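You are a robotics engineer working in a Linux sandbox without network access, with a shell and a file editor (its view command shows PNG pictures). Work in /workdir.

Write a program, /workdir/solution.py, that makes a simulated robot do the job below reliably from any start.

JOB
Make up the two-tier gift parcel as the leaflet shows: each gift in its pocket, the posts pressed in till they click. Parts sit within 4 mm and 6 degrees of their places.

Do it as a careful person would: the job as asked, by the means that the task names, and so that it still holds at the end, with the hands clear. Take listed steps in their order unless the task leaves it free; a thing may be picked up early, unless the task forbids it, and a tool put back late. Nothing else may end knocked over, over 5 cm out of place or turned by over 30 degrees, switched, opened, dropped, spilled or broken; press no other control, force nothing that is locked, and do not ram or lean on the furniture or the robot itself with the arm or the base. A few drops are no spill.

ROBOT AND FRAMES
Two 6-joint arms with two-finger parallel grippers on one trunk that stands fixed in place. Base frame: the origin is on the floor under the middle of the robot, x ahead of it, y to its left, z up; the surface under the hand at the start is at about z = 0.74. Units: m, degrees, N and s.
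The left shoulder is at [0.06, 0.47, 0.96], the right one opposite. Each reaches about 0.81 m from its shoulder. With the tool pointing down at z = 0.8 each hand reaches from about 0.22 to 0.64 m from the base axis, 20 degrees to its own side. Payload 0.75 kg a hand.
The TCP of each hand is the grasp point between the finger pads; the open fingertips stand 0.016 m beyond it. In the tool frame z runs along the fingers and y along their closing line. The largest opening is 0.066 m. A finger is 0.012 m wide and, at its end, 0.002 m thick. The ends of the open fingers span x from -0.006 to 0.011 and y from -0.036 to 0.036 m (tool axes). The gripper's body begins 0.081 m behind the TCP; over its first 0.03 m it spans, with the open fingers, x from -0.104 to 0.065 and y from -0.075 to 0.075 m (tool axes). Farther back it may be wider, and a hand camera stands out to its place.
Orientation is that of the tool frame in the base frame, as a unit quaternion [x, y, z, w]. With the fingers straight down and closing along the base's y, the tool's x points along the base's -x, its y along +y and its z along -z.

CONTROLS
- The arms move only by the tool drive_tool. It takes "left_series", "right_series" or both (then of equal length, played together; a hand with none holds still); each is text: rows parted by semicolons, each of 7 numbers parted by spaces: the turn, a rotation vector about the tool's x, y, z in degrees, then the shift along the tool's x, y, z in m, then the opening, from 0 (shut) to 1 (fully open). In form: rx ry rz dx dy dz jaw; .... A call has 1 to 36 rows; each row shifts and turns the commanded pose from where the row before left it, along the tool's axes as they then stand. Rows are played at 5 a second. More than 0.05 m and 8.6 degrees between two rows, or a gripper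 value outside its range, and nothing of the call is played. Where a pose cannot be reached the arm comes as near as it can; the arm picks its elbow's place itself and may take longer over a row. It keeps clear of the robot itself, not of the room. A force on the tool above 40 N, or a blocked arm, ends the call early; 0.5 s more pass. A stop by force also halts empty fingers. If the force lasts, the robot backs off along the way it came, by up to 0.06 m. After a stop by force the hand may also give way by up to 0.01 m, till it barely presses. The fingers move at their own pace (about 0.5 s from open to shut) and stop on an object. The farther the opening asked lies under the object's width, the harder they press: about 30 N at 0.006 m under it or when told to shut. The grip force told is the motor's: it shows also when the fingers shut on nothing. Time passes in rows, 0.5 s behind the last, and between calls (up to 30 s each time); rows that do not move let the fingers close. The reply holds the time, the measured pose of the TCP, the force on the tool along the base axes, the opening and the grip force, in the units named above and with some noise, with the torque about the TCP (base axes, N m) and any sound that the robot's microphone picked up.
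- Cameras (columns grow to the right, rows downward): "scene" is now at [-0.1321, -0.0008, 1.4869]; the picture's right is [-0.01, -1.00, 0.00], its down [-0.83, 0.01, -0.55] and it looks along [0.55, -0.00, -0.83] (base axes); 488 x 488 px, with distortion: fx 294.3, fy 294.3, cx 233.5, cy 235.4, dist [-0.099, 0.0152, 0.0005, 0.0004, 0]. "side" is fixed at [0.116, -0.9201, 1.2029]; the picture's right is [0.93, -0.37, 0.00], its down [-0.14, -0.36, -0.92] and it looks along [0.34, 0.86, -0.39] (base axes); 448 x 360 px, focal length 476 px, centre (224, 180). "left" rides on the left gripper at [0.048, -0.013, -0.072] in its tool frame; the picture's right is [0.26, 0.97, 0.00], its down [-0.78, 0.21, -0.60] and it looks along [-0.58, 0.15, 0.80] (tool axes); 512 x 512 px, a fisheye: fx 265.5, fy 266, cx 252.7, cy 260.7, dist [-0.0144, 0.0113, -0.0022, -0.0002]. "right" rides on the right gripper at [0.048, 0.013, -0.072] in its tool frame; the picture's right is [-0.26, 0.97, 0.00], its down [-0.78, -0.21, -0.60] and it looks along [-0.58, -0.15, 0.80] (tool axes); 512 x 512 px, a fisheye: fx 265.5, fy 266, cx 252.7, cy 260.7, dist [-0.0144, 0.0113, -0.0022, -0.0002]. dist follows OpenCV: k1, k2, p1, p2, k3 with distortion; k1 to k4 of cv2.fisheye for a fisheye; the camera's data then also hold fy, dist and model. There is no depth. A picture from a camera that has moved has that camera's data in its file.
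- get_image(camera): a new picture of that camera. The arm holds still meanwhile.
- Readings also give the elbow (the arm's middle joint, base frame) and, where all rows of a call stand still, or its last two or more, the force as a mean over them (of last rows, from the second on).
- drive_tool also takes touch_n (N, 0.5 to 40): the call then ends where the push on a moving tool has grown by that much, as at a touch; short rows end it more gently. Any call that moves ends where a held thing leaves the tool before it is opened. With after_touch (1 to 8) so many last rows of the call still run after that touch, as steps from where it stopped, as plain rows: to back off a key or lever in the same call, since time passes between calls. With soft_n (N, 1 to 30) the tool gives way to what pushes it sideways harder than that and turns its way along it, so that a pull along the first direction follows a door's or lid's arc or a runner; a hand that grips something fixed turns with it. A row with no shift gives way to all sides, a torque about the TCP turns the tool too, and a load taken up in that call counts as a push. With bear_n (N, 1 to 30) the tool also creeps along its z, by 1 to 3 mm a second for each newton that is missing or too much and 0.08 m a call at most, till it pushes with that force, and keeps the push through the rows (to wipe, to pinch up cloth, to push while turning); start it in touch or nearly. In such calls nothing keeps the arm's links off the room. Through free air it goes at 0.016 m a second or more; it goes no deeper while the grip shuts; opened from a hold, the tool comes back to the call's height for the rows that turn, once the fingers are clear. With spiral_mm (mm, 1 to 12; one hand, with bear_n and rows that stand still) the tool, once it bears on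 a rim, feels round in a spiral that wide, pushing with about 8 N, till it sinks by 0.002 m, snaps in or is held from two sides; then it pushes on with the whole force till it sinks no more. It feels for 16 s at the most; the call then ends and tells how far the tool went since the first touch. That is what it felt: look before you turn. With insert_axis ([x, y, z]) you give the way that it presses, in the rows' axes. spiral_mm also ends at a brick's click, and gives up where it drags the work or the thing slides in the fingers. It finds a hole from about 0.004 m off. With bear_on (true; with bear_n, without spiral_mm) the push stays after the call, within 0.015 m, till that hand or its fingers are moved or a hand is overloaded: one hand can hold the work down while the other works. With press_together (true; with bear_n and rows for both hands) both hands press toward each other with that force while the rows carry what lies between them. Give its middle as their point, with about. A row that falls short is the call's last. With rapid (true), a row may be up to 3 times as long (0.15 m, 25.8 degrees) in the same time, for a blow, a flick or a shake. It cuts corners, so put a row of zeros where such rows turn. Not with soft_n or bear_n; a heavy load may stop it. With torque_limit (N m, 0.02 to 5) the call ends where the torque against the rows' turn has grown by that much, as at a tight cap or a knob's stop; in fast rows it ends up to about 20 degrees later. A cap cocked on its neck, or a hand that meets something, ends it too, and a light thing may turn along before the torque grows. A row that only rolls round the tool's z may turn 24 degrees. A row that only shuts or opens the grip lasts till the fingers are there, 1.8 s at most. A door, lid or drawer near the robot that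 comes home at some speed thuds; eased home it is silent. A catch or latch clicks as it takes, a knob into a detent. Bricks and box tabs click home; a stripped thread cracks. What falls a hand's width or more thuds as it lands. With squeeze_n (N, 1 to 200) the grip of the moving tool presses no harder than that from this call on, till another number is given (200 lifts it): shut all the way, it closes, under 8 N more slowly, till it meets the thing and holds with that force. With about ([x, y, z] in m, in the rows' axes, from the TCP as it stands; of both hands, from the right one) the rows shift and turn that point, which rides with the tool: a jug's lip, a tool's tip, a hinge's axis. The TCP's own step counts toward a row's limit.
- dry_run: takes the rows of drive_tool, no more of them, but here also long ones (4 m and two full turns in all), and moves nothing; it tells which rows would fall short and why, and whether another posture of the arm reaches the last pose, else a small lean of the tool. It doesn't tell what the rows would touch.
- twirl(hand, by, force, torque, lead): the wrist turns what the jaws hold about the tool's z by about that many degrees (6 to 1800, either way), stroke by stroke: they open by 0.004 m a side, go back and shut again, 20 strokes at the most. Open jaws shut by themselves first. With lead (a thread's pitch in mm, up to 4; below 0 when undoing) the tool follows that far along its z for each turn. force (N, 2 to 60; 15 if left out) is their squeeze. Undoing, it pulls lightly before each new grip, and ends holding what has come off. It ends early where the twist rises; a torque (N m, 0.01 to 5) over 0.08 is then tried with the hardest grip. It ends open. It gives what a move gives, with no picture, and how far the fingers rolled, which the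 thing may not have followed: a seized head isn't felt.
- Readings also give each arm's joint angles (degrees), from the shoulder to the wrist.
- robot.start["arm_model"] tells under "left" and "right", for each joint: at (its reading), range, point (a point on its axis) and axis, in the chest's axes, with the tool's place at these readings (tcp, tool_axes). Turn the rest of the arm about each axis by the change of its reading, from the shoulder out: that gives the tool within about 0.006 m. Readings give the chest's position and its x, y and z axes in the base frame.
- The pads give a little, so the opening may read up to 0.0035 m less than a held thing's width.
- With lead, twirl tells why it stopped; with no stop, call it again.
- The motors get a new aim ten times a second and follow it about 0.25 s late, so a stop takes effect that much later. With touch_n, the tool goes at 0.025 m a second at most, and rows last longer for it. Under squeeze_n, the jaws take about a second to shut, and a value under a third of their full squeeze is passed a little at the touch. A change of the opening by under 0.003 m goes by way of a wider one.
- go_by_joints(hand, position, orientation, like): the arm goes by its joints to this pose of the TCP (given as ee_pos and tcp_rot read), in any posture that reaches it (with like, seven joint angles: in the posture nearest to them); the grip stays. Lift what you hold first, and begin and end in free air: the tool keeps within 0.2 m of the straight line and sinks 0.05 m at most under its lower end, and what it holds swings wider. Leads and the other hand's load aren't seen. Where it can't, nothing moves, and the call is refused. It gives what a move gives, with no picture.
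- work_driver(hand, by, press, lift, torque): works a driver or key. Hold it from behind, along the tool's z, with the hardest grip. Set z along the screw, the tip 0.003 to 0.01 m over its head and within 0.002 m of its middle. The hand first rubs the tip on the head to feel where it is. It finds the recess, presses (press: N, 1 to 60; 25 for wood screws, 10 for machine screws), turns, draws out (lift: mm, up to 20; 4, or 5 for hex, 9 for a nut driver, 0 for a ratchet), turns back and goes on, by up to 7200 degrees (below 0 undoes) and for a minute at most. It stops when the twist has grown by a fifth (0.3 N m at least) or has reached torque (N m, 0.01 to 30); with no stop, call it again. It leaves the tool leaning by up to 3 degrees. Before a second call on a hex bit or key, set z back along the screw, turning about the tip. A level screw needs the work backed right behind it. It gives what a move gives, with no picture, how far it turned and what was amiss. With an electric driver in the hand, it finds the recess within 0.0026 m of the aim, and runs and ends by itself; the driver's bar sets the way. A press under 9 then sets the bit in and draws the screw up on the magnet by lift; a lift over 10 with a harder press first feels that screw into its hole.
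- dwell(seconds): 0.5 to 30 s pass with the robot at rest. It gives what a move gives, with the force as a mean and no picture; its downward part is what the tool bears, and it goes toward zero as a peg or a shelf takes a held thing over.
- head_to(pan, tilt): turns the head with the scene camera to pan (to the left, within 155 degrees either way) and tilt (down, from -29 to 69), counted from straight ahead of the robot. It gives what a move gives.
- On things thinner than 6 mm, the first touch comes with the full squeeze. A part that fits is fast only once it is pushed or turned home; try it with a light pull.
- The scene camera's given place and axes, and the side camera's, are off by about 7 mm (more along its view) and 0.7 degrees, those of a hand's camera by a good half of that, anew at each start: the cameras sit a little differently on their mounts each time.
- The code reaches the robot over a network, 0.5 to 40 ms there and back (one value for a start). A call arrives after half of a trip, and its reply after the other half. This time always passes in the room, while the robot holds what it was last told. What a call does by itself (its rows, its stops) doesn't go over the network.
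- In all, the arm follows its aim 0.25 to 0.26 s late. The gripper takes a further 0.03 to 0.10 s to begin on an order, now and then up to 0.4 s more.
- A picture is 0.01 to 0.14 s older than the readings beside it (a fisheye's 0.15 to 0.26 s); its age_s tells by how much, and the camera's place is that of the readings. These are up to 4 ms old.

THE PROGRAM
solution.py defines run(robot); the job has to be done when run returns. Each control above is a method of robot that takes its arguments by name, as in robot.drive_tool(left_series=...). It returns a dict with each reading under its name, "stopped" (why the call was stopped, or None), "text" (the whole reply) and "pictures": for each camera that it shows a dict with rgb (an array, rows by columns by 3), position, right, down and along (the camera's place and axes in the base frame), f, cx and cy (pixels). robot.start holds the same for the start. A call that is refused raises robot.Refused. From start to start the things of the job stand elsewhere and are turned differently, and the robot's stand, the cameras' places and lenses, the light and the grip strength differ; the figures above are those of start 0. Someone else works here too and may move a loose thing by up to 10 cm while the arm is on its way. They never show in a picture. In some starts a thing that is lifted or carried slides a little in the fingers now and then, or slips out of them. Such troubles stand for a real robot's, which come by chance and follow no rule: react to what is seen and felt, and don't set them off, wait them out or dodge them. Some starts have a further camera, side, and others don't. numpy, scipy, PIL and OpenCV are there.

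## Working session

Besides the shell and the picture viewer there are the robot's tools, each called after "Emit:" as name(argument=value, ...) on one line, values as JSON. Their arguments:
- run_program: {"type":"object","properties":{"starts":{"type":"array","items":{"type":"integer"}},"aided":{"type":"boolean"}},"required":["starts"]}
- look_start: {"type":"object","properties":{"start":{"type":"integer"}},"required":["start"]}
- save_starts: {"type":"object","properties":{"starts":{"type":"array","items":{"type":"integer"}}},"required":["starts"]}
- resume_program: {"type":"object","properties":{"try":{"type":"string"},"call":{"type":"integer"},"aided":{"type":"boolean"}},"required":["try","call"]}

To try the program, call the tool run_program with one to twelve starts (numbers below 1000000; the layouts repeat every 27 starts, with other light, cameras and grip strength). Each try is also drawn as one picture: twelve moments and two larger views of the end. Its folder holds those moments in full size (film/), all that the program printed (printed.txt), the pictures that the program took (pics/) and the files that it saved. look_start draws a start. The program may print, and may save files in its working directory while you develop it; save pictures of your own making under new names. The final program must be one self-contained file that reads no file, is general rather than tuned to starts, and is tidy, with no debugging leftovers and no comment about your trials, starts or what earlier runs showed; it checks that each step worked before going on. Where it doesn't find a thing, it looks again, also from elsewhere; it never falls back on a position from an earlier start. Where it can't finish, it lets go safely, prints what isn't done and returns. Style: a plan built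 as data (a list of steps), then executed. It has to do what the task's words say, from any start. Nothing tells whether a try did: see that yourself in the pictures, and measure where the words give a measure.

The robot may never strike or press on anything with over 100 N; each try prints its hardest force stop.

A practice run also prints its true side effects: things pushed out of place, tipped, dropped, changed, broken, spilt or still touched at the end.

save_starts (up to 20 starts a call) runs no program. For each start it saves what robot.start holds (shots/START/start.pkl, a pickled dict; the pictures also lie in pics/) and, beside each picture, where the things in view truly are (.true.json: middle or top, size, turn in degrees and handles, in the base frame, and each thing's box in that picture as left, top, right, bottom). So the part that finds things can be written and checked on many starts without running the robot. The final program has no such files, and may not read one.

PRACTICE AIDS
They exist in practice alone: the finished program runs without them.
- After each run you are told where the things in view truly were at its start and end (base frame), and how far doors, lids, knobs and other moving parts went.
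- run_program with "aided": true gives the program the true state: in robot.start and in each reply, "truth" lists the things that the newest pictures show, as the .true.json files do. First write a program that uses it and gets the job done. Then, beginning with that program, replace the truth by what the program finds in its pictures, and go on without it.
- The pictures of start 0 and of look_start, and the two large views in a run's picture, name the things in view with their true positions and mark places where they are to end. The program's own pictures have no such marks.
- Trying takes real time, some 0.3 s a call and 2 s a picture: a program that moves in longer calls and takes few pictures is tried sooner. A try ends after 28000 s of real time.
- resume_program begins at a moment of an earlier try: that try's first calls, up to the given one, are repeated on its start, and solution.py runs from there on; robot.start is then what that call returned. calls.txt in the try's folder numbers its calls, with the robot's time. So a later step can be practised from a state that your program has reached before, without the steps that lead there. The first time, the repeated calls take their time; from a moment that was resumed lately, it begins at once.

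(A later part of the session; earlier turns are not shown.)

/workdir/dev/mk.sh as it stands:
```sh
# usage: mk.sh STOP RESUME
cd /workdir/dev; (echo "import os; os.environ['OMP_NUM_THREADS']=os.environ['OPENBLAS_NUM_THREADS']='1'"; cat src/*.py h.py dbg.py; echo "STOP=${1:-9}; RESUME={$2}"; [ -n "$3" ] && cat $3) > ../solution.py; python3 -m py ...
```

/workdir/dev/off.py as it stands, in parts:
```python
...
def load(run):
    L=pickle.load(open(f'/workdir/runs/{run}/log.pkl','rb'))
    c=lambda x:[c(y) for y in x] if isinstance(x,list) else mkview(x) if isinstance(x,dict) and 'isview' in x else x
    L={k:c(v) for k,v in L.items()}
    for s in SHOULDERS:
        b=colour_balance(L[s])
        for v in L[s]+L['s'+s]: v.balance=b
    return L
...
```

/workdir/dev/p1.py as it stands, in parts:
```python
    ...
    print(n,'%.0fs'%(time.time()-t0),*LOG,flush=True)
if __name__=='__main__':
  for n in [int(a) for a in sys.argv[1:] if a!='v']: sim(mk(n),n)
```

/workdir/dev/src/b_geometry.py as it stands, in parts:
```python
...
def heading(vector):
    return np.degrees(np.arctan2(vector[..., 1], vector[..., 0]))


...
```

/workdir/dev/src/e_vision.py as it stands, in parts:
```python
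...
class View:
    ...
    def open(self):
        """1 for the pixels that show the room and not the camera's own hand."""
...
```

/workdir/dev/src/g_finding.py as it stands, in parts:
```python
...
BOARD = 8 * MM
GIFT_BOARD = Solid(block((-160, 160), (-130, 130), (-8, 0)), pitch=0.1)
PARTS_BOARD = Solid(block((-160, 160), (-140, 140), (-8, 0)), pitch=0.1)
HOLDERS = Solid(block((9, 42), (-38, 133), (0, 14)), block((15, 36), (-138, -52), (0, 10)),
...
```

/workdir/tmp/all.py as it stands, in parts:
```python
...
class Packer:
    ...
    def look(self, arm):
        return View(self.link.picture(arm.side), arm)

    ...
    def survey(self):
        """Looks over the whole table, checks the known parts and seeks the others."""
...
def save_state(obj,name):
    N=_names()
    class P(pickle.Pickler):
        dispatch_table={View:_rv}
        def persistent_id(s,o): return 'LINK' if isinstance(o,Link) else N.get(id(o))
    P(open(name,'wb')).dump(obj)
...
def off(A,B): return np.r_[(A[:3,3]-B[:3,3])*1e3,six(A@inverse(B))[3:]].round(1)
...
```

Emit:
run_program(starts=[165,166,167,168,171,176,178,179,181,184,185,187])

```text
start 165: the program ran to its end; ended at 1648 s after 970 calls; force stops 0; side effects: none; picture: runs/049_start165/film.png
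truly, at the start (base frame, m): large rattan tray middle [0.479, 0.063, 0.756], turned 83.0 degrees; tea carton middle [0.585, 0.467, 0.786], turned 31.0 degrees; coffee carton middle [0.631, 0.381, 0.786], turned -102.0 degrees; date carton middle [0.603, 0.303, 0.786], turned 40.0 degrees; small jam jar middle [0.477, 0.378, 0.776], turned 121.0 degrees; small honey jar middle [0.509, 0.253, 0.776], turned 170.0 degrees; small jam jar middle [0.414, 0.56, 0.768], turned 89.0 degrees; small honey jar middle [0.626, 0.182, 0.768], turned -6.0 degrees; small rattan tray middle [0.367, -0.306, 0.764], turned 103.0 degrees; sweet carton middle [0.33, 0.581, 0.767], turned -168.0 degrees; sweet carton middle [0.299, 0.503, 0.767], turned 80.0 degrees; sweet carton middle [0.702, 0.485, 0.767], turned -143.0 degrees; sweet carton middle [0.33, 0.057, 0.767], turned 94.0 degrees; sweet carton middle [0.631, 0.053, 0.767], turned -54.0 degrees; greeting sign middle [0.502, -0.343, 0.771], turned -90.0 degrees; rattan arch middle [0.597, -0.248, 0.8], turned -90.0 degrees
truly, at the end (base frame, m): large rattan tray middle [0.386, 0.04, 0.756], turned 89.0 degrees; tea carton middle [0.352, -0.026, 0.784], turned -91.0 degrees; coffee carton middle [0.352, 0.04, 0.784], turned -91.0 degrees; date carton middle [0.351, 0.107, 0.784], turned -91.0 degrees; small jam jar middle [0.435, 0.069, 0.774], turned 107.0 degrees; small honey jar middle [0.436, 0.009, 0.774], turned 123.0 degrees; small jam jar middle [0.433, -0.051, 0.774], turned -130.0 degrees; small honey jar middle [0.435, 0.129, 0.774], turned -119.0 degrees; small rattan tray middle [0.352, 0.04, 0.86], turned 89.0 degrees; sweet carton middle [0.339, -0.035, 0.877], turned 179.0 degrees; sweet carton middle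 [0.341, 0.078, 0.877], turned 0.0 degrees; sweet carton middle [0.341, 0.039, 0.877], turned 88.0 degrees; sweet carton middle [0.341, 0.001, 0.877], turned 89.0 degrees; sweet carton middle [0.341, 0.116, 0.877], turned -91.0 degrees; greeting sign middle [0.383, 0.04, 0.873], turned -90.0 degrees; rattan arch middle [0.352, 0.041, 0.902], turned -90.0 degrees
Could not put the jars in the front row: the jam jar has moved.
Could not set the small tray on the posts: stopped in row 8 (right hand): the held thing left the tool; the commanded pose is now the measured one.
The parcel is made up.

start 166: the program ran to its end; ended at 1375 s after 835 calls; force stops 0; side effects: none; picture: runs/049_start166/film.png
truly, at the start (base frame, m): large rattan tray middle [0.431, -0.053, 0.756], turned -89.0 degrees; tea carton middle [0.507, 0.32, 0.786], turned -3.0 degrees; coffee carton middle [0.646, 0.241, 0.778], turned -117.0 degrees; date carton middle [0.479, 0.166, 0.786], turned 9.0 degrees; small jam jar middle [0.37, 0.334, 0.776], turned 119.0 degrees; small honey jar middle [0.596, -0.074, 0.768], turned -47.0 degrees; small jam jar middle [0.384, 0.256, 0.776], turned 34.0 degrees; small honey jar middle [0.396, 0.468, 0.768], turned 105.0 degrees; small rattan tray middle [0.337, -0.35, 0.764], turned -90.0 degrees; sweet carton middle [0.518, 0.262, 0.775], turned 143.0 degrees; sweet carton middle [0.505, 0.43, 0.754], turned 169.0 degrees; sweet carton middle [0.415, 0.128, 0.775], turned 98.0 degrees; sweet carton middle [0.267, -0.084, 0.767], turned -17.0 degrees; sweet carton middle [0.471, 0.215, 0.775], turned 87.0 degrees; greeting sign middle [0.457, -0.445, 0.771], turned -90.0 degrees; rattan arch middle [0.552, -0.35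, 0.8], turned -90.0 degrees
truly, at the end (base frame, m): large rattan tray middle [0.333, -0.046, 0.756], turned -90.0 degrees; tea carton middle [0.37, 0.02, 0.784], turned -90.0 degrees; coffee carton middle [0.367, -0.046, 0.784], turned 90.0 degrees; date carton middle [0.369, -0.112, 0.784], turned -90.0 degrees; small jam jar middle [0.285, -0.078, 0.774], turned 100.0 degrees; small honey jar middle [0.285, -0.015, 0.774], turned -125.0 degrees; small jam jar middle [0.287, 0.044, 0.774], turned 21.0 degrees; small honey jar middle [0.286, -0.137, 0.774], turned -12.0 degrees; small rattan tray middle [0.369, -0.047, 0.86], turned -90.0 degrees; sweet carton middle [0.382, -0.124, 0.877], turned -180.0 degrees; sweet carton middle [0.381, -0.009, 0.877], turned -90.0 degrees; sweet carton middle [0.382, -0.047, 0.877], turned 1.0 degrees; sweet carton middle [0.382, -0.085, 0.877], turned 91.0 degrees; sweet carton middle [0.381, 0.03, 0.877], turned 1.0 degrees; greeting sign middle [0.338, -0.046, 0.873], turned -90.0 degrees; rattan arch middle [0.37, -0.047, 0.902], turned -90.0 degrees
The parcel is made up.

start 167: the program ran to its end; ended at 1425 s after 843 calls; force stops 0; side effects: none; picture: runs/049_start167/film.png
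truly, at the start (base frame, m): large rattan tray middle [0.52, 0.016, 0.756], turned -95.0 degrees; tea carton middle [0.412, 0.274, 0.786], turned -178.0 degrees; coffee carton middle [0.345, 0.494, 0.778], turned -10.0 degrees; date carton middle [0.578, 0.208, 0.786], turned -135.0 degrees; small jam jar middle [0.446, 0.338, 0.776], turned 41.0 degrees; small honey jar middle [0.353, 0.0, 0.768], turned 1.0 degrees; small jam jar middle [0.664, 0.275, 0.772], turned -85.0 degrees; small honey jar middle [0.53, 0.321, 0.776], turned -23.0 degrees; small rattan tray middle [0.358, -0.385, 0.764], turned 94.0 degrees; sweet carton middle [0.36, 0.16, 0.767], turned -94.0 degrees; sweet carton middle [0.754, 0.412, 0.767], turned -154.0 degrees; sweet carton middle [0.411, 0.514, 0.767], turned -88.0 degrees; sweet carton middle [0.509, 0.214, 0.775], turned 34.0 degrees; sweet carton middle [0.472, 0.497, 0.767], turned 120.0 degrees; greeting sign middle [0.512, -0.394, 0.771], turned -93.0 degrees; rattan arch middle [0.611, -0.303, 0.8], turned -93.0 degrees
truly, at the end (base frame, m): large rattan tray middle [0.382, 0.005, 0.756], turned -90.0 degrees; tea carton middle [0.416, 0.072, 0.784], turned 90.0 degrees; coffee carton middle [0.418, 0.004, 0.784], turned -90.0 degrees; date carton middle [0.418, -0.062, 0.784], turned 91.0 degrees; small jam jar middle [0.336, -0.026, 0.774], turned 28.0 degrees; small honey jar middle [0.336, -0.087, 0.774], turned 12.0 degrees; small jam jar middle [0.333, 0.094, 0.774], turned 166.0 degrees; small honey jar middle [0.335, 0.034, 0.774], turned -51.0 degrees; small rattan tray middle [0.418, 0.005, 0.86], turned -89.0 degrees; sweet carton middle [0.432, -0.071, 0.877], turned -179.0 degrees; sweet carton middle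 [0.431, 0.043, 0.877], turned 90.0 degrees; sweet carton middle [0.43, 0.005, 0.877], turned -178.0 degrees; sweet carton middle [0.43, -0.033, 0.877], turned 1.0 degrees; sweet carton middle [0.429, 0.082, 0.877], turned 2.0 degrees; greeting sign middle [0.387, 0.006, 0.873], turned -89.0 degrees; rattan arch middle [0.418, 0.005, 0.902], turned -89.0 degrees
Could not set the large tray within reach: stopped in row 21 (left hand): the held thing left the tool; the commanded pose is now the measured one.
The parcel is made up.

start 168: the program ran to its end; ended at 1413 s after 828 calls; force stops 0; side effects: none; picture: runs/049_start168/film.png
truly, at the start (base frame, m): large rattan tray middle [0.479, -0.071, 0.756], turned 4.0 degrees; tea carton middle [0.45, 0.427, 0.778], turned 111.0 degrees; coffee carton middle [0.361, 0.382, 0.786], turned -80.0 degrees; date carton middle [0.508, 0.081, 0.778], turned -170.0 degrees; small jam jar middle [0.28, 0.337, 0.776], turned -76.0 degrees; small honey jar middle [0.527, 0.478, 0.768], turned 89.0 degrees; small jam jar middle [0.431, 0.348, 0.776], turned 134.0 degrees; small honey jar middle [0.605, 0.452, 0.768], turned -76.0 degrees; small rattan tray middle [0.359, -0.337, 0.764], turned -76.0 degrees; sweet carton middle [0.273, 0.085, 0.767], turned -158.0 degrees; sweet carton middle [0.371, 0.107, 0.767], turned -106.0 degrees; sweet carton middle [0.651, 0.22, 0.767], turned -114.0 degrees; sweet carton middle [0.517, 0.332, 0.775], turned -120.0 degrees; sweet carton middle [0.571, 0.07, 0.767], turned -169.0 degrees; greeting sign middle [0.472, -0.445, 0.771], turned -89.0 degrees; rattan arch middle [0.565, -0.348, 0.8], turned -89.0 degrees
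truly, at the end (base frame, m): large rattan tray middle [0.332, -0.018, 0.756], turned -91.0 degrees; tea carton middle [0.367, 0.048, 0.784], turned 90.0 degrees; coffee carton middle [0.368, -0.019, 0.784], turned -90.0 degrees; date carton middle [0.366, -0.085, 0.784], turned -90.0 degrees; small jam jar middle [0.283, -0.046, 0.774], turned -93.0 degrees; small honey jar middle [0.284, -0.107, 0.774], turned 43.0 degrees; small jam jar middle [0.283, 0.073, 0.774], turned 104.0 degrees; small honey jar middle [0.284, 0.013, 0.774], turned -116.0 degrees; small rattan tray middle [0.367, -0.018, 0.86], turned -90.0 degrees; sweet carton middle [0.38, 0.058, 0.877], turned -90.0 degrees; sweet carton middle [0.38, -0.057, 0.877], turned -180.0 degrees; sweet carton middle [0.38, -0.018, 0.877], turned -179.0 degrees; sweet carton middle [0.379, 0.019, 0.877], turned -179.0 degrees; sweet carton middle [0.38, -0.095, 0.877], turned 90.0 degrees; greeting sign middle [0.337, -0.018, 0.873], turned -90.0 degrees; rattan arch middle [0.367, -0.019, 0.902], turned -90.0 degrees
The parcel is made up.

start 171: the program ran to its end; ended at 1382 s after 856 calls; force stops 0; side effects: none; picture: runs/049_start171/film.png
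truly, at the start (base frame, m): large rattan tray middle [0.482, -0.095, 0.756], turned -90.0 degrees; tea carton middle [0.703, 0.205, 0.778], turned 165.0 degrees; coffee carton middle [0.331, 0.017, 0.778], turned -6.0 degrees; date carton middle [0.552, 0.417, 0.778], turned 94.0 degrees; small jam jar middle [0.464, 0.445, 0.768], turned 134.0 degrees; small honey jar middle [0.426, 0.299, 0.776], turned -97.0 degrees; small jam jar middle [0.604, 0.082, 0.776], turned -29.0 degrees; small honey jar middle [0.622, -0.012, 0.768], turned -106.0 degrees; small rattan tray middle [0.383, -0.393, 0.764], turned -91.0 degrees; sweet carton middle [0.668, 0.377, 0.754], turned 56.0 degrees; sweet carton middle [0.592, 0.192, 0.775], turned 129.0 degrees; sweet carton middle [0.366, 0.22, 0.775], turned 142.0 degrees; sweet carton middle [0.331, 0.081, 0.775], turned -50.0 degrees; sweet carton middle [0.614, 0.265, 0.775], turned 66.0 degrees; greeting sign middle [0.502, -0.49, 0.771], turned -91.0 degrees; rattan arch middle [0.598, -0.397, 0.8], turned -91.0 degrees
truly, at the end (base frame, m): large rattan tray middle [0.386, -0.07, 0.756], turned -90.0 degrees; tea carton middle [0.422, -0.004, 0.784], turned 90.0 degrees; coffee carton middle [0.42, -0.07, 0.784], turned -91.0 degrees; date carton middle [0.42, -0.136, 0.784], turned -90.0 degrees; small jam jar middle [0.338, -0.1, 0.774], turned 63.0 degrees; small honey jar middle [0.337, -0.161, 0.774], turned -20.0 degrees; small jam jar middle [0.339, 0.02, 0.774], turned -44.0 degrees; small honey jar middle [0.339, -0.039, 0.774], turned 177.0 degrees; small rattan tray middle [0.421, -0.069, 0.86], turned -90.0 degrees; sweet carton middle [0.434, 0.006, 0.877], turned 90.0 degrees; sweet carton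 middle [0.434, -0.108, 0.877], turned 0.0 degrees; sweet carton middle [0.433, -0.07, 0.877], turned -91.0 degrees; sweet carton middle [0.434, -0.032, 0.877], turned -91.0 degrees; sweet carton middle [0.433, -0.145, 0.877], turned 0.0 degrees; greeting sign middle [0.392, -0.068, 0.873], turned -90.0 degrees; rattan arch middle [0.422, -0.07, 0.902], turned -90.0 degrees
The parcel is made up.

start 176: the program ran to its end; ended at 1332 s after 804 calls; force stops 0; side effects: none; picture: runs/049_start176/film.png
truly, at the start (base frame, m): large rattan tray middle [0.482, 0.005, 0.756], turned -90.0 degrees; tea carton middle [0.704, 0.272, 0.778], turned -89.0 degrees; coffee carton middle [0.347, 0.425, 0.786], turned -15.0 degrees; date carton middle [0.318, 0.144, 0.782], turned 93.0 degrees; small jam jar middle [0.686, 0.417, 0.768], turned -179.0 degrees; small honey jar middle [0.34, -0.011, 0.768], turned 121.0 degrees; small jam jar middle [0.459, 0.501, 0.768], turned 62.0 degrees; small honey jar middle [0.563, 0.496, 0.768], turned -113.0 degrees; small rattan tray middle [0.377, -0.305, 0.764], turned -89.0 degrees; sweet carton middle [0.439, 0.316, 0.775], turned -18.0 degrees; sweet carton middle [0.631, 0.136, 0.767], turned -113.0 degrees; sweet carton middle [0.646, 0.5, 0.767], turned -131.0 degrees; sweet carton middle [0.362, 0.351, 0.775], turned 43.0 degrees; sweet carton middle [0.297, 0.371, 0.767], turned 94.0 degrees; greeting sign middle [0.499, -0.397, 0.771], turned -89.0 degrees; rattan arch middle [0.592, -0.299, 0.8], turned -89.0 degrees
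truly, at the end (base frame, m): large rattan tray middle [0.385, -0.008, 0.756], turned -90.0 degrees; tea carton middle [0.419, 0.058, 0.784], turned -89.0 degrees; coffee carton middle [0.42, -0.008, 0.784], turned 91.0 degrees; date carton middle [0.42, -0.075, 0.784], turned -90.0 degrees; small jam jar middle [0.337, 0.082, 0.774], turned 144.0 degrees; small honey jar middle [0.338, -0.099, 0.774], turned 140.0 degrees; small jam jar middle [0.337, -0.039, 0.774], turned 21.0 degrees; small honey jar middle [0.336, 0.022, 0.774], turned 110.0 degrees; small rattan tray middle [0.421, -0.007, 0.86], turned -89.0 degrees; sweet carton middle [0.432, -0.082, 0.877], turned 91.0 degrees; sweet carton middle [0.433, 0.03, 0.877], turned -179.0 degrees; sweet carton middle [0.433, -0.007, 0.877], turned 91.0 degrees; sweet carton middle [0.432, -0.045, 0.877], turned -180.0 degrees; sweet carton middle [0.432, 0.069, 0.877], turned 1.0 degrees; greeting sign middle [0.389, -0.006, 0.873], turned -89.0 degrees; rattan arch middle [0.421, -0.006, 0.902], turned -89.0 degrees
The parcel is made up.

start 178: the program ran to its end; ended at 1575 s after 948 calls; force stops 0; side effects: none; picture: runs/049_start178/film.png
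truly, at the start (base frame, m): large rattan tray middle [0.408, -0.008, 0.756], turned -176.0 degrees; tea carton middle [0.651, 0.287, 0.778], turned 173.0 degrees; coffee carton middle [0.384, 0.366, 0.786], turned 10.0 degrees; date carton middle [0.557, 0.137, 0.786], turned -14.0 degrees; small jam jar middle [0.382, 0.181, 0.776], turned 1.0 degrees; small honey jar middle [0.589, -0.035, 0.768], turned 166.0 degrees; small jam jar middle [0.336, 0.432, 0.768], turned 74.0 degrees; small honey jar middle [0.452, 0.279, 0.776], turned 80.0 degrees; small rattan tray middle [0.335, -0.326, 0.764], turned -90.0 degrees; sweet carton middle [0.385, 0.265, 0.775], turned -8.0 degrees; sweet carton middle [0.475, 0.467, 0.767], turned -97.0 degrees; sweet carton middle [0.57, 0.45, 0.767], turned 73.0 degrees; sweet carton middle [0.52, 0.308, 0.775], turned -174.0 degrees; sweet carton middle [0.635, 0.388, 0.754], turned -65.0 degrees; greeting sign middle [0.457, -0.445, 0.771], turned -90.0 degrees; rattan arch middle [0.552, -0.35, 0.8], turned -90.0 degrees
truly, at the end (base frame, m): large rattan tray middle [0.375, 0.022, 0.756], turned -180.0 degrees; tea carton middle [0.442, -0.012, 0.784], turned -179.0 degrees; coffee carton middle [0.375, -0.012, 0.784], turned 1.0 degrees; date carton middle [0.309, -0.014, 0.784], turned 0.0 degrees; small jam jar middle [0.346, 0.069, 0.774], turned -98.0 degrees; small honey jar middle [0.285, 0.071, 0.774], turned -28.0 degrees; small jam jar middle [0.466, 0.071, 0.774], turned 29.0 degrees; small honey jar middle [0.405, 0.07, 0.774], turned 69.0 degrees; small rattan tray middle [0.376, -0.013, 0.86], turned -179.0 degrees; sweet carton middle [0.452, -0.025, 0.877], turned 91.0 degrees; sweet carton middle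 [0.338, -0.026, 0.877], turned -90.0 degrees; sweet carton middle [0.377, -0.025, 0.877], turned 91.0 degrees; sweet carton middle [0.414, -0.025, 0.877], turned -179.0 degrees; sweet carton middle [0.299, -0.026, 0.877], turned -90.0 degrees; greeting sign middle [0.376, 0.018, 0.873], turned 1.0 degrees; rattan arch middle [0.375, -0.013, 0.902], turned -179.0 degrees
Could not put the cartons in the back row: the coffee carton does not sit in its place.
The parcel is made up.

start 179: the program ran to its end; ended at 1461 s after 826 calls; force stops 0; side effects: none; picture: runs/049_start179/film.png
truly, at the start (base frame, m): large rattan tray middle [0.47, 0.006, 0.756], turned 26.0 degrees; tea carton middle [0.625, 0.407, 0.786], turned -22.0 degrees; coffee carton middle [0.59, 0.201, 0.786], turned -151.0 degrees; date carton middle [0.448, 0.382, 0.786], turned -170.0 degrees; small jam jar middle [0.399, 0.312, 0.776], turned 144.0 degrees; small honey jar middle [0.779, 0.389, 0.768], turned 169.0 degrees; small jam jar middle [0.312, 0.472, 0.768], turned -51.0 degrees; small honey jar middle [0.304, 0.213, 0.772], turned -15.0 degrees; small rattan tray middle [0.387, -0.3, 0.764], turned -90.0 degrees; sweet carton middle [0.377, 0.497, 0.767], turned 102.0 degrees; sweet carton middle [0.458, 0.182, 0.775], turned -91.0 degrees; sweet carton middle [0.548, 0.433, 0.775], turned 121.0 degrees; sweet carton middle [0.486, 0.263, 0.775], turned -58.0 degrees; sweet carton middle [0.533, 0.263, 0.775], turned 93.0 degrees; greeting sign middle [0.507, -0.395, 0.771], turned -90.0 degrees; rattan arch middle [0.602, -0.3, 0.8], turned -90.0 degrees
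truly, at the end (base frame, m): large rattan tray middle [0.387, 0.003, 0.756], turned -90.0 degrees; tea carton middle [0.422, 0.07, 0.784], turned -89.0 degrees; coffee carton middle [0.423, 0.003, 0.784], turned 90.0 degrees; date carton middle [0.423, -0.064, 0.784], turned -89.0 degrees; small jam jar middle [0.339, 0.093, 0.774], turned 126.0 degrees; small honey jar middle [0.341, 0.032, 0.774], turned 146.0 degrees; small jam jar middle [0.339, -0.028, 0.774], turned -105.0 degrees; small honey jar middle [0.339, -0.087, 0.774], turned 147.0 degrees; small rattan tray middle [0.423, 0.003, 0.86], turned -89.0 degrees; sweet carton middle [0.436, -0.074, 0.877], turned -180.0 degrees; sweet carton middle [0.436, -0.036, 0.877], turned -180.0 degrees; sweet carton middle [0.435, 0.003, 0.877], turned -179.0 degrees; sweet carton middle [0.435, 0.04, 0.877], turned -179.0 degrees; sweet carton middle [0.435, 0.079, 0.877], turned 1.0 degrees; greeting sign middle [0.393, 0.003, 0.873], turned -89.0 degrees; rattan arch middle [0.423, 0.004, 0.902], turned -89.0 degrees
Could not find the parts: a sign is not found.
Could not find the parts: a sign is not found.
The parcel is made up.

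start 181: the program ran to its end; ended at 1352 s after 779 calls; force stops 0; side effects: none; picture: runs/049_start181/film.png
truly, at the start (base frame, m): large rattan tray middle [0.494, 0.0, 0.756], turned -94.0 degrees; tea carton middle [0.613, 0.461, 0.782], turned 78.0 degrees; coffee carton middle [0.335, 0.128, 0.778], turned -139.0 degrees; date carton middle [0.475, 0.525, 0.778], turned 41.0 degrees; small jam jar middle [0.493, 0.326, 0.776], turned 8.0 degrees; small honey jar middle [0.56, 0.296, 0.776], turned 71.0 degrees; small jam jar middle [0.339, 0.493, 0.768], turned 32.0 degrees; small honey jar middle [0.768, 0.389, 0.768], turned 9.0 degrees; small rattan tray middle [0.387, -0.3, 0.764], turned -90.0 degrees; sweet carton middle [0.434, 0.285, 0.775], turned -22.0 degrees; sweet carton middle [0.332, 0.065, 0.767], turned 180.0 degrees; sweet carton middle [0.625, 0.29, 0.775], turned 82.0 degrees; sweet carton middle [0.34, -0.099, 0.767], turned -81.0 degrees; sweet carton middle [0.647, 0.09, 0.767], turned -48.0 degrees; greeting sign middle [0.507, -0.395, 0.771], turned -90.0 degrees; rattan arch middle [0.602, -0.3, 0.8], turned -90.0 degrees
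truly, at the end (base frame, m): large rattan tray middle [0.38, 0.004, 0.756], turned -90.0 degrees; tea carton middle [0.416, 0.069, 0.784], turned -90.0 degrees; coffee carton middle [0.415, 0.004, 0.784], turned -90.0 degrees; date carton middle [0.414, -0.062, 0.784], turned -90.0 degrees; small jam jar middle [0.333, -0.027, 0.774], turned -105.0 degrees; small honey jar middle [0.331, -0.087, 0.774], turned 38.0 degrees; small jam jar middle [0.334, 0.093, 0.774], turned -25.0 degrees; small honey jar middle [0.334, 0.034, 0.774], turned -22.0 degrees; small rattan tray middle [0.415, 0.005, 0.86], turned -90.0 degrees; sweet carton middle [0.428, -0.072, 0.877], turned 0.0 degrees; sweet carton middle [0.428, 0.042, 0.877], turned -179.0 degrees; sweet carton middle [0.428, 0.004, 0.877], turned 1.0 degrees; sweet carton middle [0.428, -0.033, 0.877], turned -90.0 degrees; sweet carton middle [0.428, 0.08, 0.877], turned -90.0 degrees; greeting sign middle [0.384, 0.005, 0.873], turned -90.0 degrees; rattan arch middle [0.415, 0.005, 0.902], turned -89.0 degrees
The parcel is made up.

start 184: the program ran to its end; ended at 1538 s after 907 calls; force stops 0; side effects: none; picture: runs/049_start184/film.png
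truly, at the start (base frame, m): large rattan tray middle [0.432, 0.055, 0.756], turned -90.0 degrees; tea carton middle [0.448, 0.547, 0.757], turned -168.0 degrees; coffee carton middle [0.403, 0.246, 0.786], turned -137.0 degrees; date carton middle [0.488, 0.332, 0.786], turned -159.0 degrees; small jam jar middle [0.293, 0.128, 0.768], turned 162.0 degrees; small honey jar middle [0.497, 0.572, 0.768], turned -127.0 degrees; small jam jar middle [0.31, 0.298, 0.776], turned 57.0 degrees; small honey jar middle [0.547, 0.402, 0.776], turned 52.0 degrees; small rattan tray middle [0.337, -0.25, 0.764], turned -90.0 degrees; sweet carton middle [0.573, 0.135, 0.767], turned -90.0 degrees; sweet carton middle [0.631, 0.398, 0.767], turned -132.0 degrees; sweet carton middle [0.667, 0.519, 0.767], turned -46.0 degrees; sweet carton middle [0.303, 0.483, 0.775], turned -65.0 degrees; sweet carton middle [0.344, 0.574, 0.767], turned -51.0 degrees; greeting sign middle [0.457, -0.345, 0.771], turned -90.0 degrees; rattan arch middle [0.552, -0.25, 0.8], turned -90.0 degrees
truly, at the end (base frame, m): large rattan tray middle [0.33, 0.041, 0.756], turned -90.0 degrees; tea carton middle [0.366, 0.106, 0.784], turned 90.0 degrees; coffee carton middle [0.366, 0.04, 0.784], turned 90.0 degrees; date carton middle [0.364, -0.026, 0.784], turned 90.0 degrees; small jam jar middle [0.281, 0.013, 0.774], turned -176.0 degrees; small honey jar middle [0.281, -0.048, 0.774], turned 171.0 degrees; small jam jar middle [0.283, 0.13, 0.774], turned 53.0 degrees; small honey jar middle [0.282, 0.071, 0.774], turned 25.0 degrees; small rattan tray middle [0.365, 0.042, 0.86], turned -90.0 degrees; sweet carton middle [0.377, -0.035, 0.877], turned -90.0 degrees; sweet carton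 middle [0.377, 0.079, 0.877], turned 180.0 degrees; sweet carton middle [0.377, 0.042, 0.877], turned -180.0 degrees; sweet carton middle [0.377, 0.004, 0.877], turned -178.0 degrees; sweet carton middle [0.377, 0.118, 0.877], turned -179.0 degrees; greeting sign middle [0.335, 0.043, 0.873], turned -90.0 degrees; rattan arch middle [0.365, 0.042, 0.902], turned -89.0 degrees
Could not set the arch in its holes: the arch does not sit in its place.
The parcel is made up.

start 185: the program ran to its end; ended at 1421 s after 836 calls; force stops 0; side effects: none; picture: runs/049_start185/film.png
truly, at the start (base frame, m): large rattan tray middle [0.514, -0.004, 0.756], turned 1.0 degrees; tea carton middle [0.441, 0.364, 0.786], turned 168.0 degrees; coffee carton middle [0.319, 0.063, 0.757], turned 1.0 degrees; date carton middle [0.375, 0.278, 0.786], turned -31.0 degrees; small jam jar middle [0.307, 0.348, 0.773], turned -16.0 degrees; small honey jar middle [0.554, 0.176, 0.776], turned 129.0 degrees; small jam jar middle [0.756, 0.321, 0.768], turned -20.0 degrees; small honey jar middle [0.564, 0.372, 0.776], turned 92.0 degrees; small rattan tray middle [0.387, -0.35, 0.764], turned -90.0 degrees; sweet carton middle [0.441, 0.478, 0.767], turned -51.0 degrees; sweet carton middle [0.768, 0.386, 0.767], turned -40.0 degrees; sweet carton middle [0.401, 0.186, 0.775], turned 70.0 degrees; sweet carton middle [0.351, 0.473, 0.767], turned -177.0 degrees; sweet carton middle [0.636, 0.164, 0.775], turned -96.0 degrees; greeting sign middle [0.507, -0.445, 0.771], turned -90.0 degrees; rattan arch middle [0.602, -0.35, 0.8], turned -90.0 degrees
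truly, at the end (base frame, m): large rattan tray middle [0.386, -0.024, 0.756], turned -91.0 degrees; tea carton middle [0.422, 0.042, 0.784], turned 89.0 degrees; coffee carton middle [0.422, -0.025, 0.784], turned 89.0 degrees; date carton middle [0.42, -0.091, 0.784], turned 89.0 degrees; small jam jar middle [0.337, -0.054, 0.774], turned 115.0 degrees; small honey jar middle [0.338, 0.008, 0.774], turned 101.0 degrees; small jam jar middle [0.341, 0.066, 0.774], turned -45.0 degrees; small honey jar middle [0.337, -0.114, 0.774], turned 54.0 degrees; small rattan tray middle [0.422, -0.025, 0.86], turned -91.0 degrees; sweet carton middle [0.436, 0.05, 0.877], turned 178.0 degrees; sweet carton middle [0.434, 0.012, 0.877], turned -92.0 degrees; sweet carton middle [0.435, -0.026, 0.877], turned 89.0 degrees; sweet carton middle [0.434, -0.064, 0.877], turned -91.0 degrees; sweet carton middle [0.434, -0.102, 0.877], turned 179.0 degrees; greeting sign middle [0.391, -0.024, 0.873], turned -91.0 degrees; rattan arch middle [0.422, -0.026, 0.902], turned -91.0 degrees
Could not put the jars in the front row: the honey jar has moved.
The parcel is made up.

start 187: the program ran to its end; ended at 1324 s after 790 calls; force stops 0; side effects: none; picture: runs/049_start187/film.png
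truly, at the start (base frame, m): large rattan tray middle [0.424, -0.104, 0.756], turned 15.0 degrees; tea carton middle [0.537, 0.102, 0.786], turned -93.0 degrees; coffee carton middle [0.621, 0.3, 0.782], turned -155.0 degrees; date carton middle [0.632, 0.4, 0.778], turned -18.0 degrees; small jam jar middle [0.285, 0.384, 0.768], turned -94.0 degrees; small honey jar middle [0.574, 0.198, 0.776], turned -147.0 degrees; small jam jar middle [0.332, 0.28, 0.776], turned 5.0 degrees; small honey jar middle [0.461, 0.235, 0.776], turned 69.0 degrees; small rattan tray middle [0.337, -0.4, 0.764], turned -90.0 degrees; sweet carton middle [0.279, 0.051, 0.767], turned 95.0 degrees; sweet carton middle [0.416, 0.159, 0.775], turned 8.0 degrees; sweet carton middle [0.555, 0.373, 0.767], turned 83.0 degrees; sweet carton middle [0.642, 0.124, 0.754], turned 178.0 degrees; sweet carton middle [0.649, 0.208, 0.767], turned -90.0 degrees; greeting sign middle [0.457, -0.495, 0.771], turned -90.0 degrees; rattan arch middle [0.552, -0.4, 0.8], turned -90.0 degrees
truly, at the end (base frame, m): large rattan tray middle [0.335, -0.076, 0.756], turned -89.0 degrees; tea carton middle [0.369, -0.009, 0.784], turned -88.0 degrees; coffee carton middle [0.369, -0.074, 0.784], turned 91.0 degrees; date carton middle [0.372, -0.142, 0.784], turned -89.0 degrees; small jam jar middle [0.286, 0.013, 0.774], turned 146.0 degrees; small honey jar middle [0.29, -0.166, 0.774], turned -138.0 degrees; small jam jar middle [0.289, -0.107, 0.774], turned 36.0 degrees; small honey jar middle [0.287, -0.047, 0.774], turned -27.0 degrees; small rattan tray middle [0.37, -0.076, 0.86], turned -88.0 degrees; sweet carton middle [0.38, 0.0, 0.877], turned 92.0 degrees; sweet carton middle [0.384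, -0.114, 0.877], turned 2.0 degrees; sweet carton middle [0.383, -0.076, 0.877], turned 2.0 degrees; sweet carton middle [0.381, -0.038, 0.877], turned -89.0 degrees; sweet carton middle [0.385, -0.152, 0.877], turned -179.0 degrees; greeting sign middle [0.339, -0.076, 0.873], turned 92.0 degrees; rattan arch middle [0.372, -0.076, 0.902], turned -88.0 degrees
The parcel is made up.
```

```bash
cd /workdir/dev; ls ../runs/049_start179 ../runs/049_start179/film; ls ../runs/049_start179/pics | head -4; cat e.py; python3 e.py 049
```

```text
../runs/049_start179:
calls.txt
film
film.png
pics
printed.txt
solution.py

../runs/049_start179/film:
00_0s.png
01_39s.png
02_83s.png
03_138s.png
04_233s.png
05_338s.png
06_533s.png
07_731s.png
08_954s.png
09_1119s.png
10_1313s.png
11_1461s.png
000_left.json
000_left.png
000_right.json
000_right.png
import cv2,sys,glob,numpy as np
cv2.imwrite('/workdir/tmp/m.png',np.vstack([np.hstack([i[600:,120:520],i[600:,760:1160]]) for r in sys.argv[1:] for f in glob.glob('/workdir/runs/%s*/film.png'%r) for i in [cv2.imread(f)]]))
```

View /workdir/tmp/m.png

```text
read_image /workdir/tmp/m.png failed: ret.returncode=1, ret.stderr=b'convert: the picture is 800x4800 pixels; each side may be at most 4096\n'
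```

```bash
cd /workdir/dev; cat > e2.py <<'EOF'
# the program's own last hand pictures of each try
import cv2,sys,glob,numpy as np
T=[]
for d in sorted(glob.glob('/workdir/runs/%s_start*'%sys.argv[1])):
    f=sorted(glob.glob(d+'/pics/*_left.png')+glob.glob(d+'/pics/*_right.png'),key=lambda p:int(p.split('/')[-1].split('_')[0]))[int(sys.argv[2])]
    i=cv2.imread(f)[20:340,76:436].copy(); cv2.putText(i,d.split('start')[1],(4,20),0,.7,(255,255,255),2); T.append(i)
T+=[T[0]*0]*(-len(T)%4)
cv2.imwrite('/workdir/tmp/m.png',np.vstack([np.hstack(T[k:k+4]) for k in range(0,len(T),4)]))
EOF
python3 e2.py 049 -1; ls ../runs/049_start179/pics | wc -l
```

```text
334
```

View /workdir/tmp/m.png

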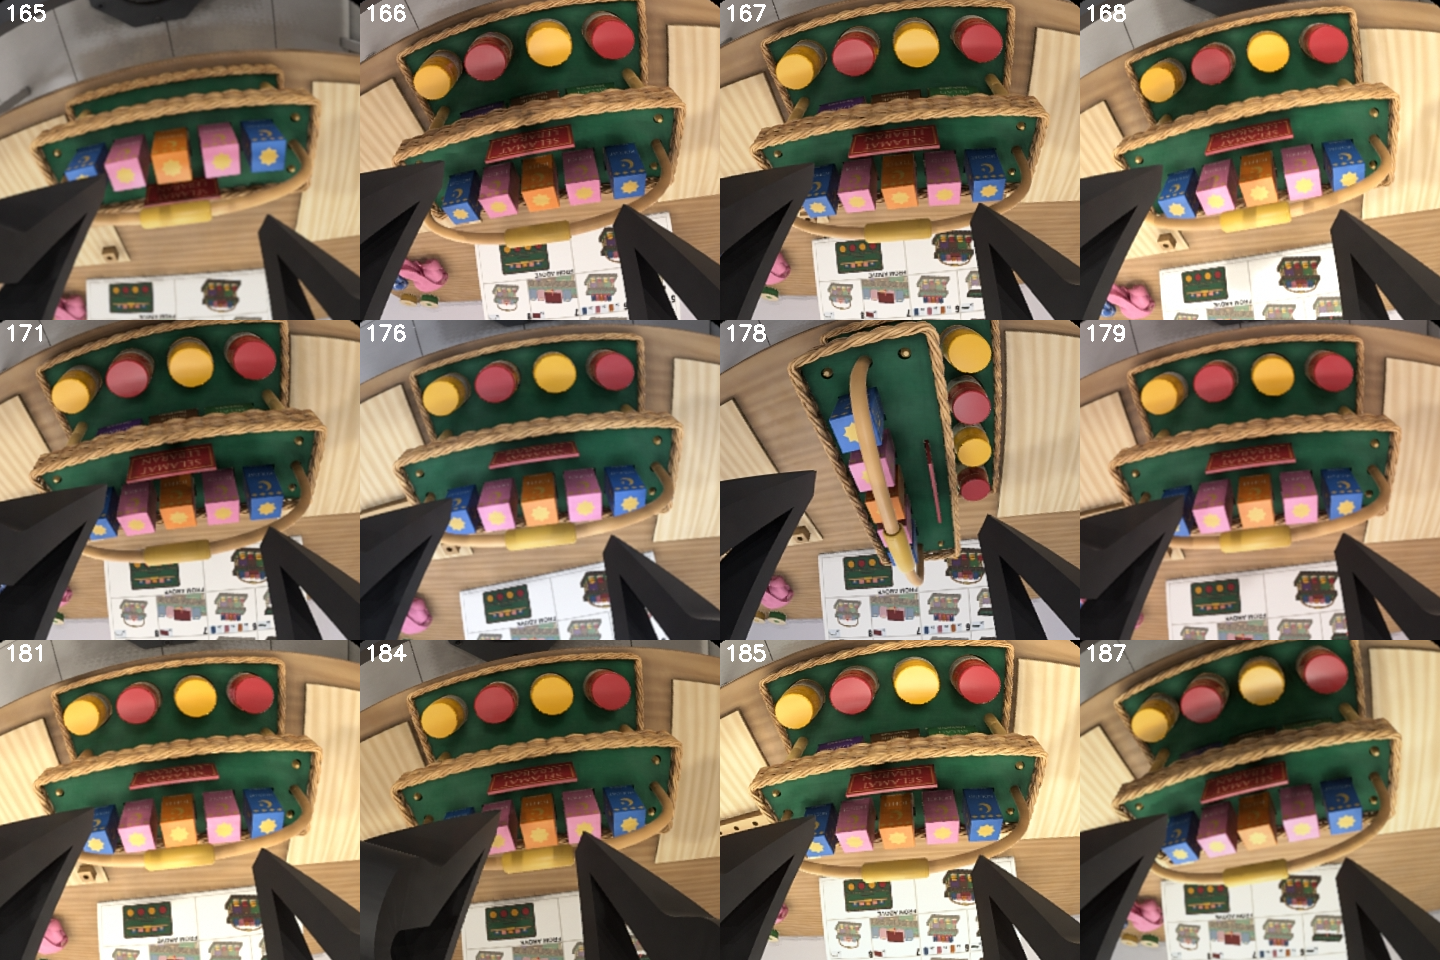

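```bash
cd /workdir/dev; cat dbg.py | cut -c1-220; echo 'del PLAN[1:]' > x8.py; sh mk.sh 99 "" x8.py
```

```text
SHOTS=[0]; CALLS=[0]; PACKER=[None]
def shot(view,text,*items):
    SHOTS[0]+=1; os.makedirs('shots',exist_ok=True); W=PACKER[0].world
    save_state((view,text,items,W.screens()),'shots/%03d.pkl'%SHOTS[0]); print('     shot',SHOTS[0])
def keep(name,obj): save_state(obj,'%s_%d.pkl'%(name,CALLS[0]))
def checkpoint(p,tag):
    os.makedirs('cp',exist_ok=True); save_state(p,'cp/%d.pkl'%CALLS[0]); open('cp/index','a').write('%d %r %r\n'%(CALLS[0],p.link.reply['t'],tuple(p.link.reply['left_ee_pos'])))
    print('== CP',CALLS[0],tag,'t',p.link.reply['t'],'cpu %.0f'%time.process_time(),time.strftime('%T'))
class Counting:
    def __init__(s,r): s.r=r; s.start=r.start; s.Refused=r.Refused
    def __getattr__(s,n):
        def f(**k):
            CALLS[0]+=1; o=getattr(s.r,n)(**k)
            for l in o['text'].splitlines():
                if l.startswith('heard'): print('     ',l)
            if n=='get_image': open('cp_t','a').write('%d %r\n'%(CALLS[0],o.get('t')))
            return o
        return f
def run(robot):
    import glob,traceback
    quiet(); robot=Counting(robot); plan=PLAN
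    if robot.start['t']>0:
        st=os.getcwd().split('_start')[-1]; tr,n=RESUME[int(st)]; CALLS[0]=n
        p=load_state('/workdir/runs/%s_start%s/cp/%d.pkl'%(tr,st,n),Link(robot)); once=[1]; plan=[(PLAN[0][0],lambda p:once.pop() if once else p.survey()),*PLAN[1:]]
    else: p=Packer(robot)
    PACKER[0]=p; q=Packer(type('R',(),dict(start=pickle.load(open('/workdir/shots/0/start.pkl','rb'))))); p.__dict__={**q.__dict__,**p.__dict__}; p.world.__dict__={**q.world.__dict__,**p.world.__dict__}
    for a,b in zip(p.arms,q.arms): a.__dict__={**b.__dict__,**a.__dict__}
    for a in p.arms: a.aim_known=False; robot.start['t']>0 and a.anchor()
    try: execute(p,plan[:STOP-len(PLAN) or None])
    except Exception: traceback.print_exc(file=sys.stdout)
    checkpoint(p,'end')
MISHAPS_PER_STEP=5
```

Emit:
run_program(starts=[179], aided=true)

```text
start 179: the program ran to its end; ended at 167 s after 70 calls; force stops 0; side effects: none; picture: runs/050_start179/film.png
truly, at the start (base frame, m): large rattan tray middle [0.47, 0.006, 0.756], turned 26.0 degrees; tea carton middle [0.625, 0.407, 0.786], turned -22.0 degrees; coffee carton middle [0.59, 0.201, 0.786], turned -151.0 degrees; date carton middle [0.448, 0.382, 0.786], turned -170.0 degrees; small jam jar middle [0.399, 0.312, 0.776], turned 144.0 degrees; small honey jar middle [0.779, 0.389, 0.768], turned 169.0 degrees; small jam jar middle [0.312, 0.472, 0.768], turned -51.0 degrees; small honey jar middle [0.304, 0.213, 0.772], turned -15.0 degrees; small rattan tray middle [0.387, -0.3, 0.764], turned -90.0 degrees; sweet carton middle [0.377, 0.497, 0.767], turned 102.0 degrees; sweet carton middle [0.458, 0.182, 0.775], turned -91.0 degrees; sweet carton middle [0.548, 0.433, 0.775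], turned 121.0 degrees; sweet carton middle [0.486, 0.263, 0.775], turned -58.0 degrees; sweet carton middle [0.533, 0.263, 0.775], turned 93.0 degrees; greeting sign middle [0.507, -0.395, 0.771], turned -90.0 degrees; rattan arch middle [0.602, -0.3, 0.8], turned -90.0 degrees
truly, at the end (base frame, m): large rattan tray middle [0.47, 0.006, 0.756], turned 26.0 degrees; tea carton middle [0.625, 0.407, 0.786], turned -22.0 degrees; coffee carton middle [0.59, 0.201, 0.786], turned -151.0 degrees; date carton middle [0.448, 0.382, 0.786], turned -170.0 degrees; small jam jar middle [0.399, 0.312, 0.776], turned 144.0 degrees; small honey jar middle [0.779, 0.389, 0.768], turned 169.0 degrees; small jam jar middle [0.312, 0.472, 0.768], turned -51.0 degrees; small honey jar middle [0.304, 0.213, 0.772], turned -15.0 degrees; small rattan tray middle [0.387, -0.3, 0.764], turned -90.0 degrees; sweet carton middle [0.377, 0.497, 0.767], turned 102.0 degrees; sweet carton middle [0.458, 0.182, 0.775], turned -91.0 degrees; sweet carton middle [0.548, 0.433, 0.775], turned 121.0 degrees; sweet carton middle [0.486, 0.263, 0.775], turned -58.0 degrees; sweet carton middle [0.533, 0.263, 0.775], turned 93.0 degrees; greeting sign middle [0.507, -0.395, 0.771], turned -90.0 degrees; rattan arch middle [0.602, -0.3, 0.8], turned -90.0 degrees
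```

```bash
cd /workdir/dev; cp final_049.py ../solution.py; grep -a "find\|Could" ../runs/050_start179/out.txt | cut -c1-100; ls ../runs/050_start179; grep -a -h "find sign" ../runs/04[27]_*/out.txt | awk '{printf "%s ",$3}'
```

```text
== CP 0 find the parts t 0.0 cpu 3 03:16:53
  find coffee carton 0.82 [587.9 197.9 785.2] lean 0 +
  find sign 0.79 [ 504.  -398.4  768.8] lean 0 +
  find tea carton 0.75 [623.6 403.7 785. ] lean 0 +
  find post 0.73 [ 504.2 -188.3  799.9] lean 0 +
  find orange sweet carton 0.72 [547.7 429.1 773.7] lean 1 +
  find pink sweet carton 0.71 [456.  179.4 774.5] lean 1 +
  find post 0.68 [ 504.3 -233.1  798.6] lean 0 +
  find blue sweet carton 0.68 [375.4 494.  766.2] lean 1 +
  find post 0.66 [ 503.7 -323.4  800.4] lean 0 +
  find post 0.63 [ 504.5 -278.5  799.4] lean 0 +
  find date carton 0.63 [446.9 379.1 784.7] lean 0 +
  find pink sweet carton 0.61 [484.6 260.2 773.9] lean 0 +
  find jam jar 0.53 [397.  308.9 776.3] lean 0 +
  find arch 0.51 [ 598.5 -303.3  844.3] lean 0 +
  find honey jar 0.51 [776.9 384.7 767.4] lean 0 +
  find jam jar 0.47 [309.3 469.6 767.8] lean 0 +
  find honey jar 0.44 [301.8 210.1 771.1] lean 14 
  find honey jar 0.41 [301.7 210.  771.1] lean 14 
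  find blue sweet carton 0.39 [531.5 259.8 774.2] lean 1 
  find blue sweet carton 0.59 [531.4 260.  774.1] lean 1 +
  find honey jar 0.44 [301.8 209.9 771.1] lean 14 +
calls.txt
cp
cp_t
film
film.png
out.txt
pics
printed.txt
shots
solution.py
survey_70.pkl
0.84 0.63 0.75 0.77 0.72 0.72 0.77 0.82 0.73 0.84 0.78 0.50 0.82 0.71 0.72 0.68 0.70 0.81 0.71 0.78 0.81 0.68 0.76 0.79 
```

```bash
cd /workdir/dev; cat off.py | head -20 | cut -c1-200; grep -n "def load_state" -A8 h.py | cut -c1-200; head -c 600 ../runs/049_start179/pics/005_right.json; echo; ls ../runs/049_start179/pics/*.png | sed 's/.*\///; s/.png//' | head -75 | tr '\n' ' '; python3 - <<'EOF'
import cv2,glob,os,numpy as np
for f in sorted(glob.glob('/workdir/runs/050_start179/pics/*.png'))[::5]:
    g=f.replace('050_','049_')
    print(os.path.basename(f), os.path.exists(g) and abs(cv2.imread(f).astype(int)-cv2.imread(g)).mean().round(2),end='; ')
EOF
```

```text
import sys,pickle,time,glob,os
os.environ['OMP_NUM_THREADS']=os.environ['OPENBLAS_NUM_THREADS']='1'
_src=''.join(open(f).read() for f in sorted(glob.glob('/workdir/dev/src/*.py')))+open('/workdir/dev/h.py').read()
open('/workdir/tmp/all.py','w').write(_src); exec(compile(_src,'/workdir/tmp/all.py','exec'))
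np.set_printoptions(precision=2,suppress=True,linewidth=220)
def mkview(d):
    v=View.__new__(View); v.__dict__.update(d); v.maps={}; return v
def load(run):
    L=pickle.load(open(f'/workdir/runs/{run}/log.pkl','rb'))
    c=lambda x:[c(y) for y in x] if isinstance(x,list) else mkview(x) if isinstance(x,dict) and 'isview' in x else x
    L={k:c(v) for k,v in L.items()}
    for s in SHOULDERS:
        b=colour_balance(L[s])
        for v in L[s]+L['s'+s]: v.balance=b
    return L
def draw(v,items,sc=2,box=None,gain=1,text=''):
    im=cv2.resize(np.clip(v.rgb[...,::-1]*float(gain),0,255).astype(np.uint8),None,fx=sc,fy=sc,interpolation=cv2.INTER_CUBIC)
    for it in items:
        sh,T=it[:2]; col=it[2] if len(it)>2 else (255,0,255)
        P=sh if isinstance(sh,np.ndarray) else sh.outline(carry(inverse(T),v.eye))[0]
12:def load_state(name,link=None):
13-    class U(pickle.Unpickler):
14-        def persistent_load(s,k): return link if k=='LINK' else eval(k,globals())
15-    return U(open(name,'rb')).load()
16-def quiet():
17-    sys.stdout=open('out.txt','w',buffering=1); np.set_printoptions(precision=1,suppress=True,linewidth=200)
18-def six(T): return untwist(T)*[1000,1000,1000,57.3,57.3,57.3]
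19-def off(A,B): return np.r_[(A[:3,3]-B[:3,3])*1e3,six(A@inverse(B))[3:]].round(1)
20-def trace(*a): print(*a)

000_left 000_right 000_scene 000_side 007_scene 009_right 012_right 015_right 018_right 020_right 023_right 026_right 030_right 033_right 036_right 040_left 043_left 046_left 050_left 053_left 055_left 058_left 060_left 063_left 065_left 068_left 070_left 072_left 075_left 077_left 079_left 083_right 085_right 088_right 090_right 094_left 096_left 099_left 107_left 109_left 112_left 114_left 116_left 118_left 121_left 123_left 126_right 129_right 131_right 133_right 137_left 139_left 141_left 149_left 152_left 154_left 156_left 158_left 160_left 163_left 165_left 168_right 170_right 173_right 175_right 179_left 186_left 199_left 201_left 210_left 220_left 224_left 231_left 258_left 260_left 000_left.png 0.01; 009_right.png 4.97; 023_right.png 5.7; 040_left.png 2.48; 055_left.png 6.25; 068_left.png 6.79; 079_left.png 5.54; head: cannot open '../runs/049_start179/pics/005_right.json' for reading: No such file or directory
```

```bash
cd /workdir/dev; cat > rp.py <<'EOF'
# replay of the first survey from a try's saved pictures
from off import *
import off,json
def replay(run,verbose=True):
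    d='/workdir/runs/%s/pics/'%run
    def pic(f):
        j=json.load(open(f[:-3]+'json')); j['rgb']=cv2.imread(f)[...,::-1].copy(); return j
    F=[f for f in sorted(glob.glob(d+'*.png'),key=lambda p:int(p.split('/')[-1].split('_')[0])) if '/000_' not in f]
    st=pickle.load(open('/workdir/shots/0/start.pkl','rb'))
    class Q(Packer):
        def swing(s,*a): pass
        def look_at(s,arm,*a): return [s.look(arm)] if arm.side in F[0] else []
    p=Q(type('R',(),dict(start=st))); p.link.call=lambda *a,**k:0; p.link.picture=lambda c:pic(F.pop(0))
    K={}; off.keep=lambda n,v:K.update(v=v); off.trace=print if verbose else lambda *a:0
    try: p.survey()
    except Trouble as t: print(run,t)
    return p,K.get('v')
if __name__=='__main__':
    p,V=replay(sys.argv[1]); print({n:(p.world.fixtures[eval(n)][:3,3],heading(p.world.fixtures[eval(n)][:3,0])) for n in('GIFT_BOARD','PARTS_BOARD','LEAFLET')})
    save_state((p.world,V),'/workdir/tmp/rp.pkl')
EOF
head -c 700 ../runs/049_start179/pics/009_right.json; echo; time python3 rp.py 049_start179 2>&1 | grep -v "carton\|jar" | cut -c1-300
```

```text
{"position": [0.3357, -0.31, 1.0684], "right": [-0.2207, 0.9754, 0.0029], "down": [0.7829, 0.1755, 0.5969], "along": [0.5816, 0.134, -0.8023], "f": 265.5, "cx": 252.7, "cy": 260.7, "fy": 266.0, "dist": [-0.0144, 0.0113, -0.0022, -0.0002], "model": "fisheye", "age_s": 0.202}
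  calibrated 18 rms 0.82 [ 0.65  0.39 -0.45 -2.48  1.1  -1.8 ] [-0.14  0.1  -0.54 -0.65  1.03  0.53]
  refit large tray 6 0.81 [-0.  -0.2 -0.3 -0.1 -0.  -0. ]  
  refit small tray 6 0.78 [ 0.2 -0.1 -0.1  0.  -0.  -0.1]  
  find post 0.70 [ 505.2  -323.78  798.81] lean 1 +
  find post 0.70 [ 505.43 -279.15  799.16] lean 1 +
  find post 0.68 [ 505.16 -233.15  799.61] lean 0 +
  find post 0.67 [ 504.72 -188.74  799.58] lean 0 +
  find sign 0.54 [ 504.09 -398.49  768.44] lean 1 +
  find arch 0.50 [ 598.27 -303.59  844.44] lean 1 +
{'GIFT_BOARD': (array([0.48, 0.3 , 0.75]), np.float64(0.0)), 'PARTS_BOARD': (array([ 0.48, -0.3 ,  0.75]), np.float64(0.0)), 'LEAFLET': (array([0.69, 0.  , 0.74]), np.float64(3.375))}
real	0m57.812s
user	0m57.121s
sys	0m0.584s
```

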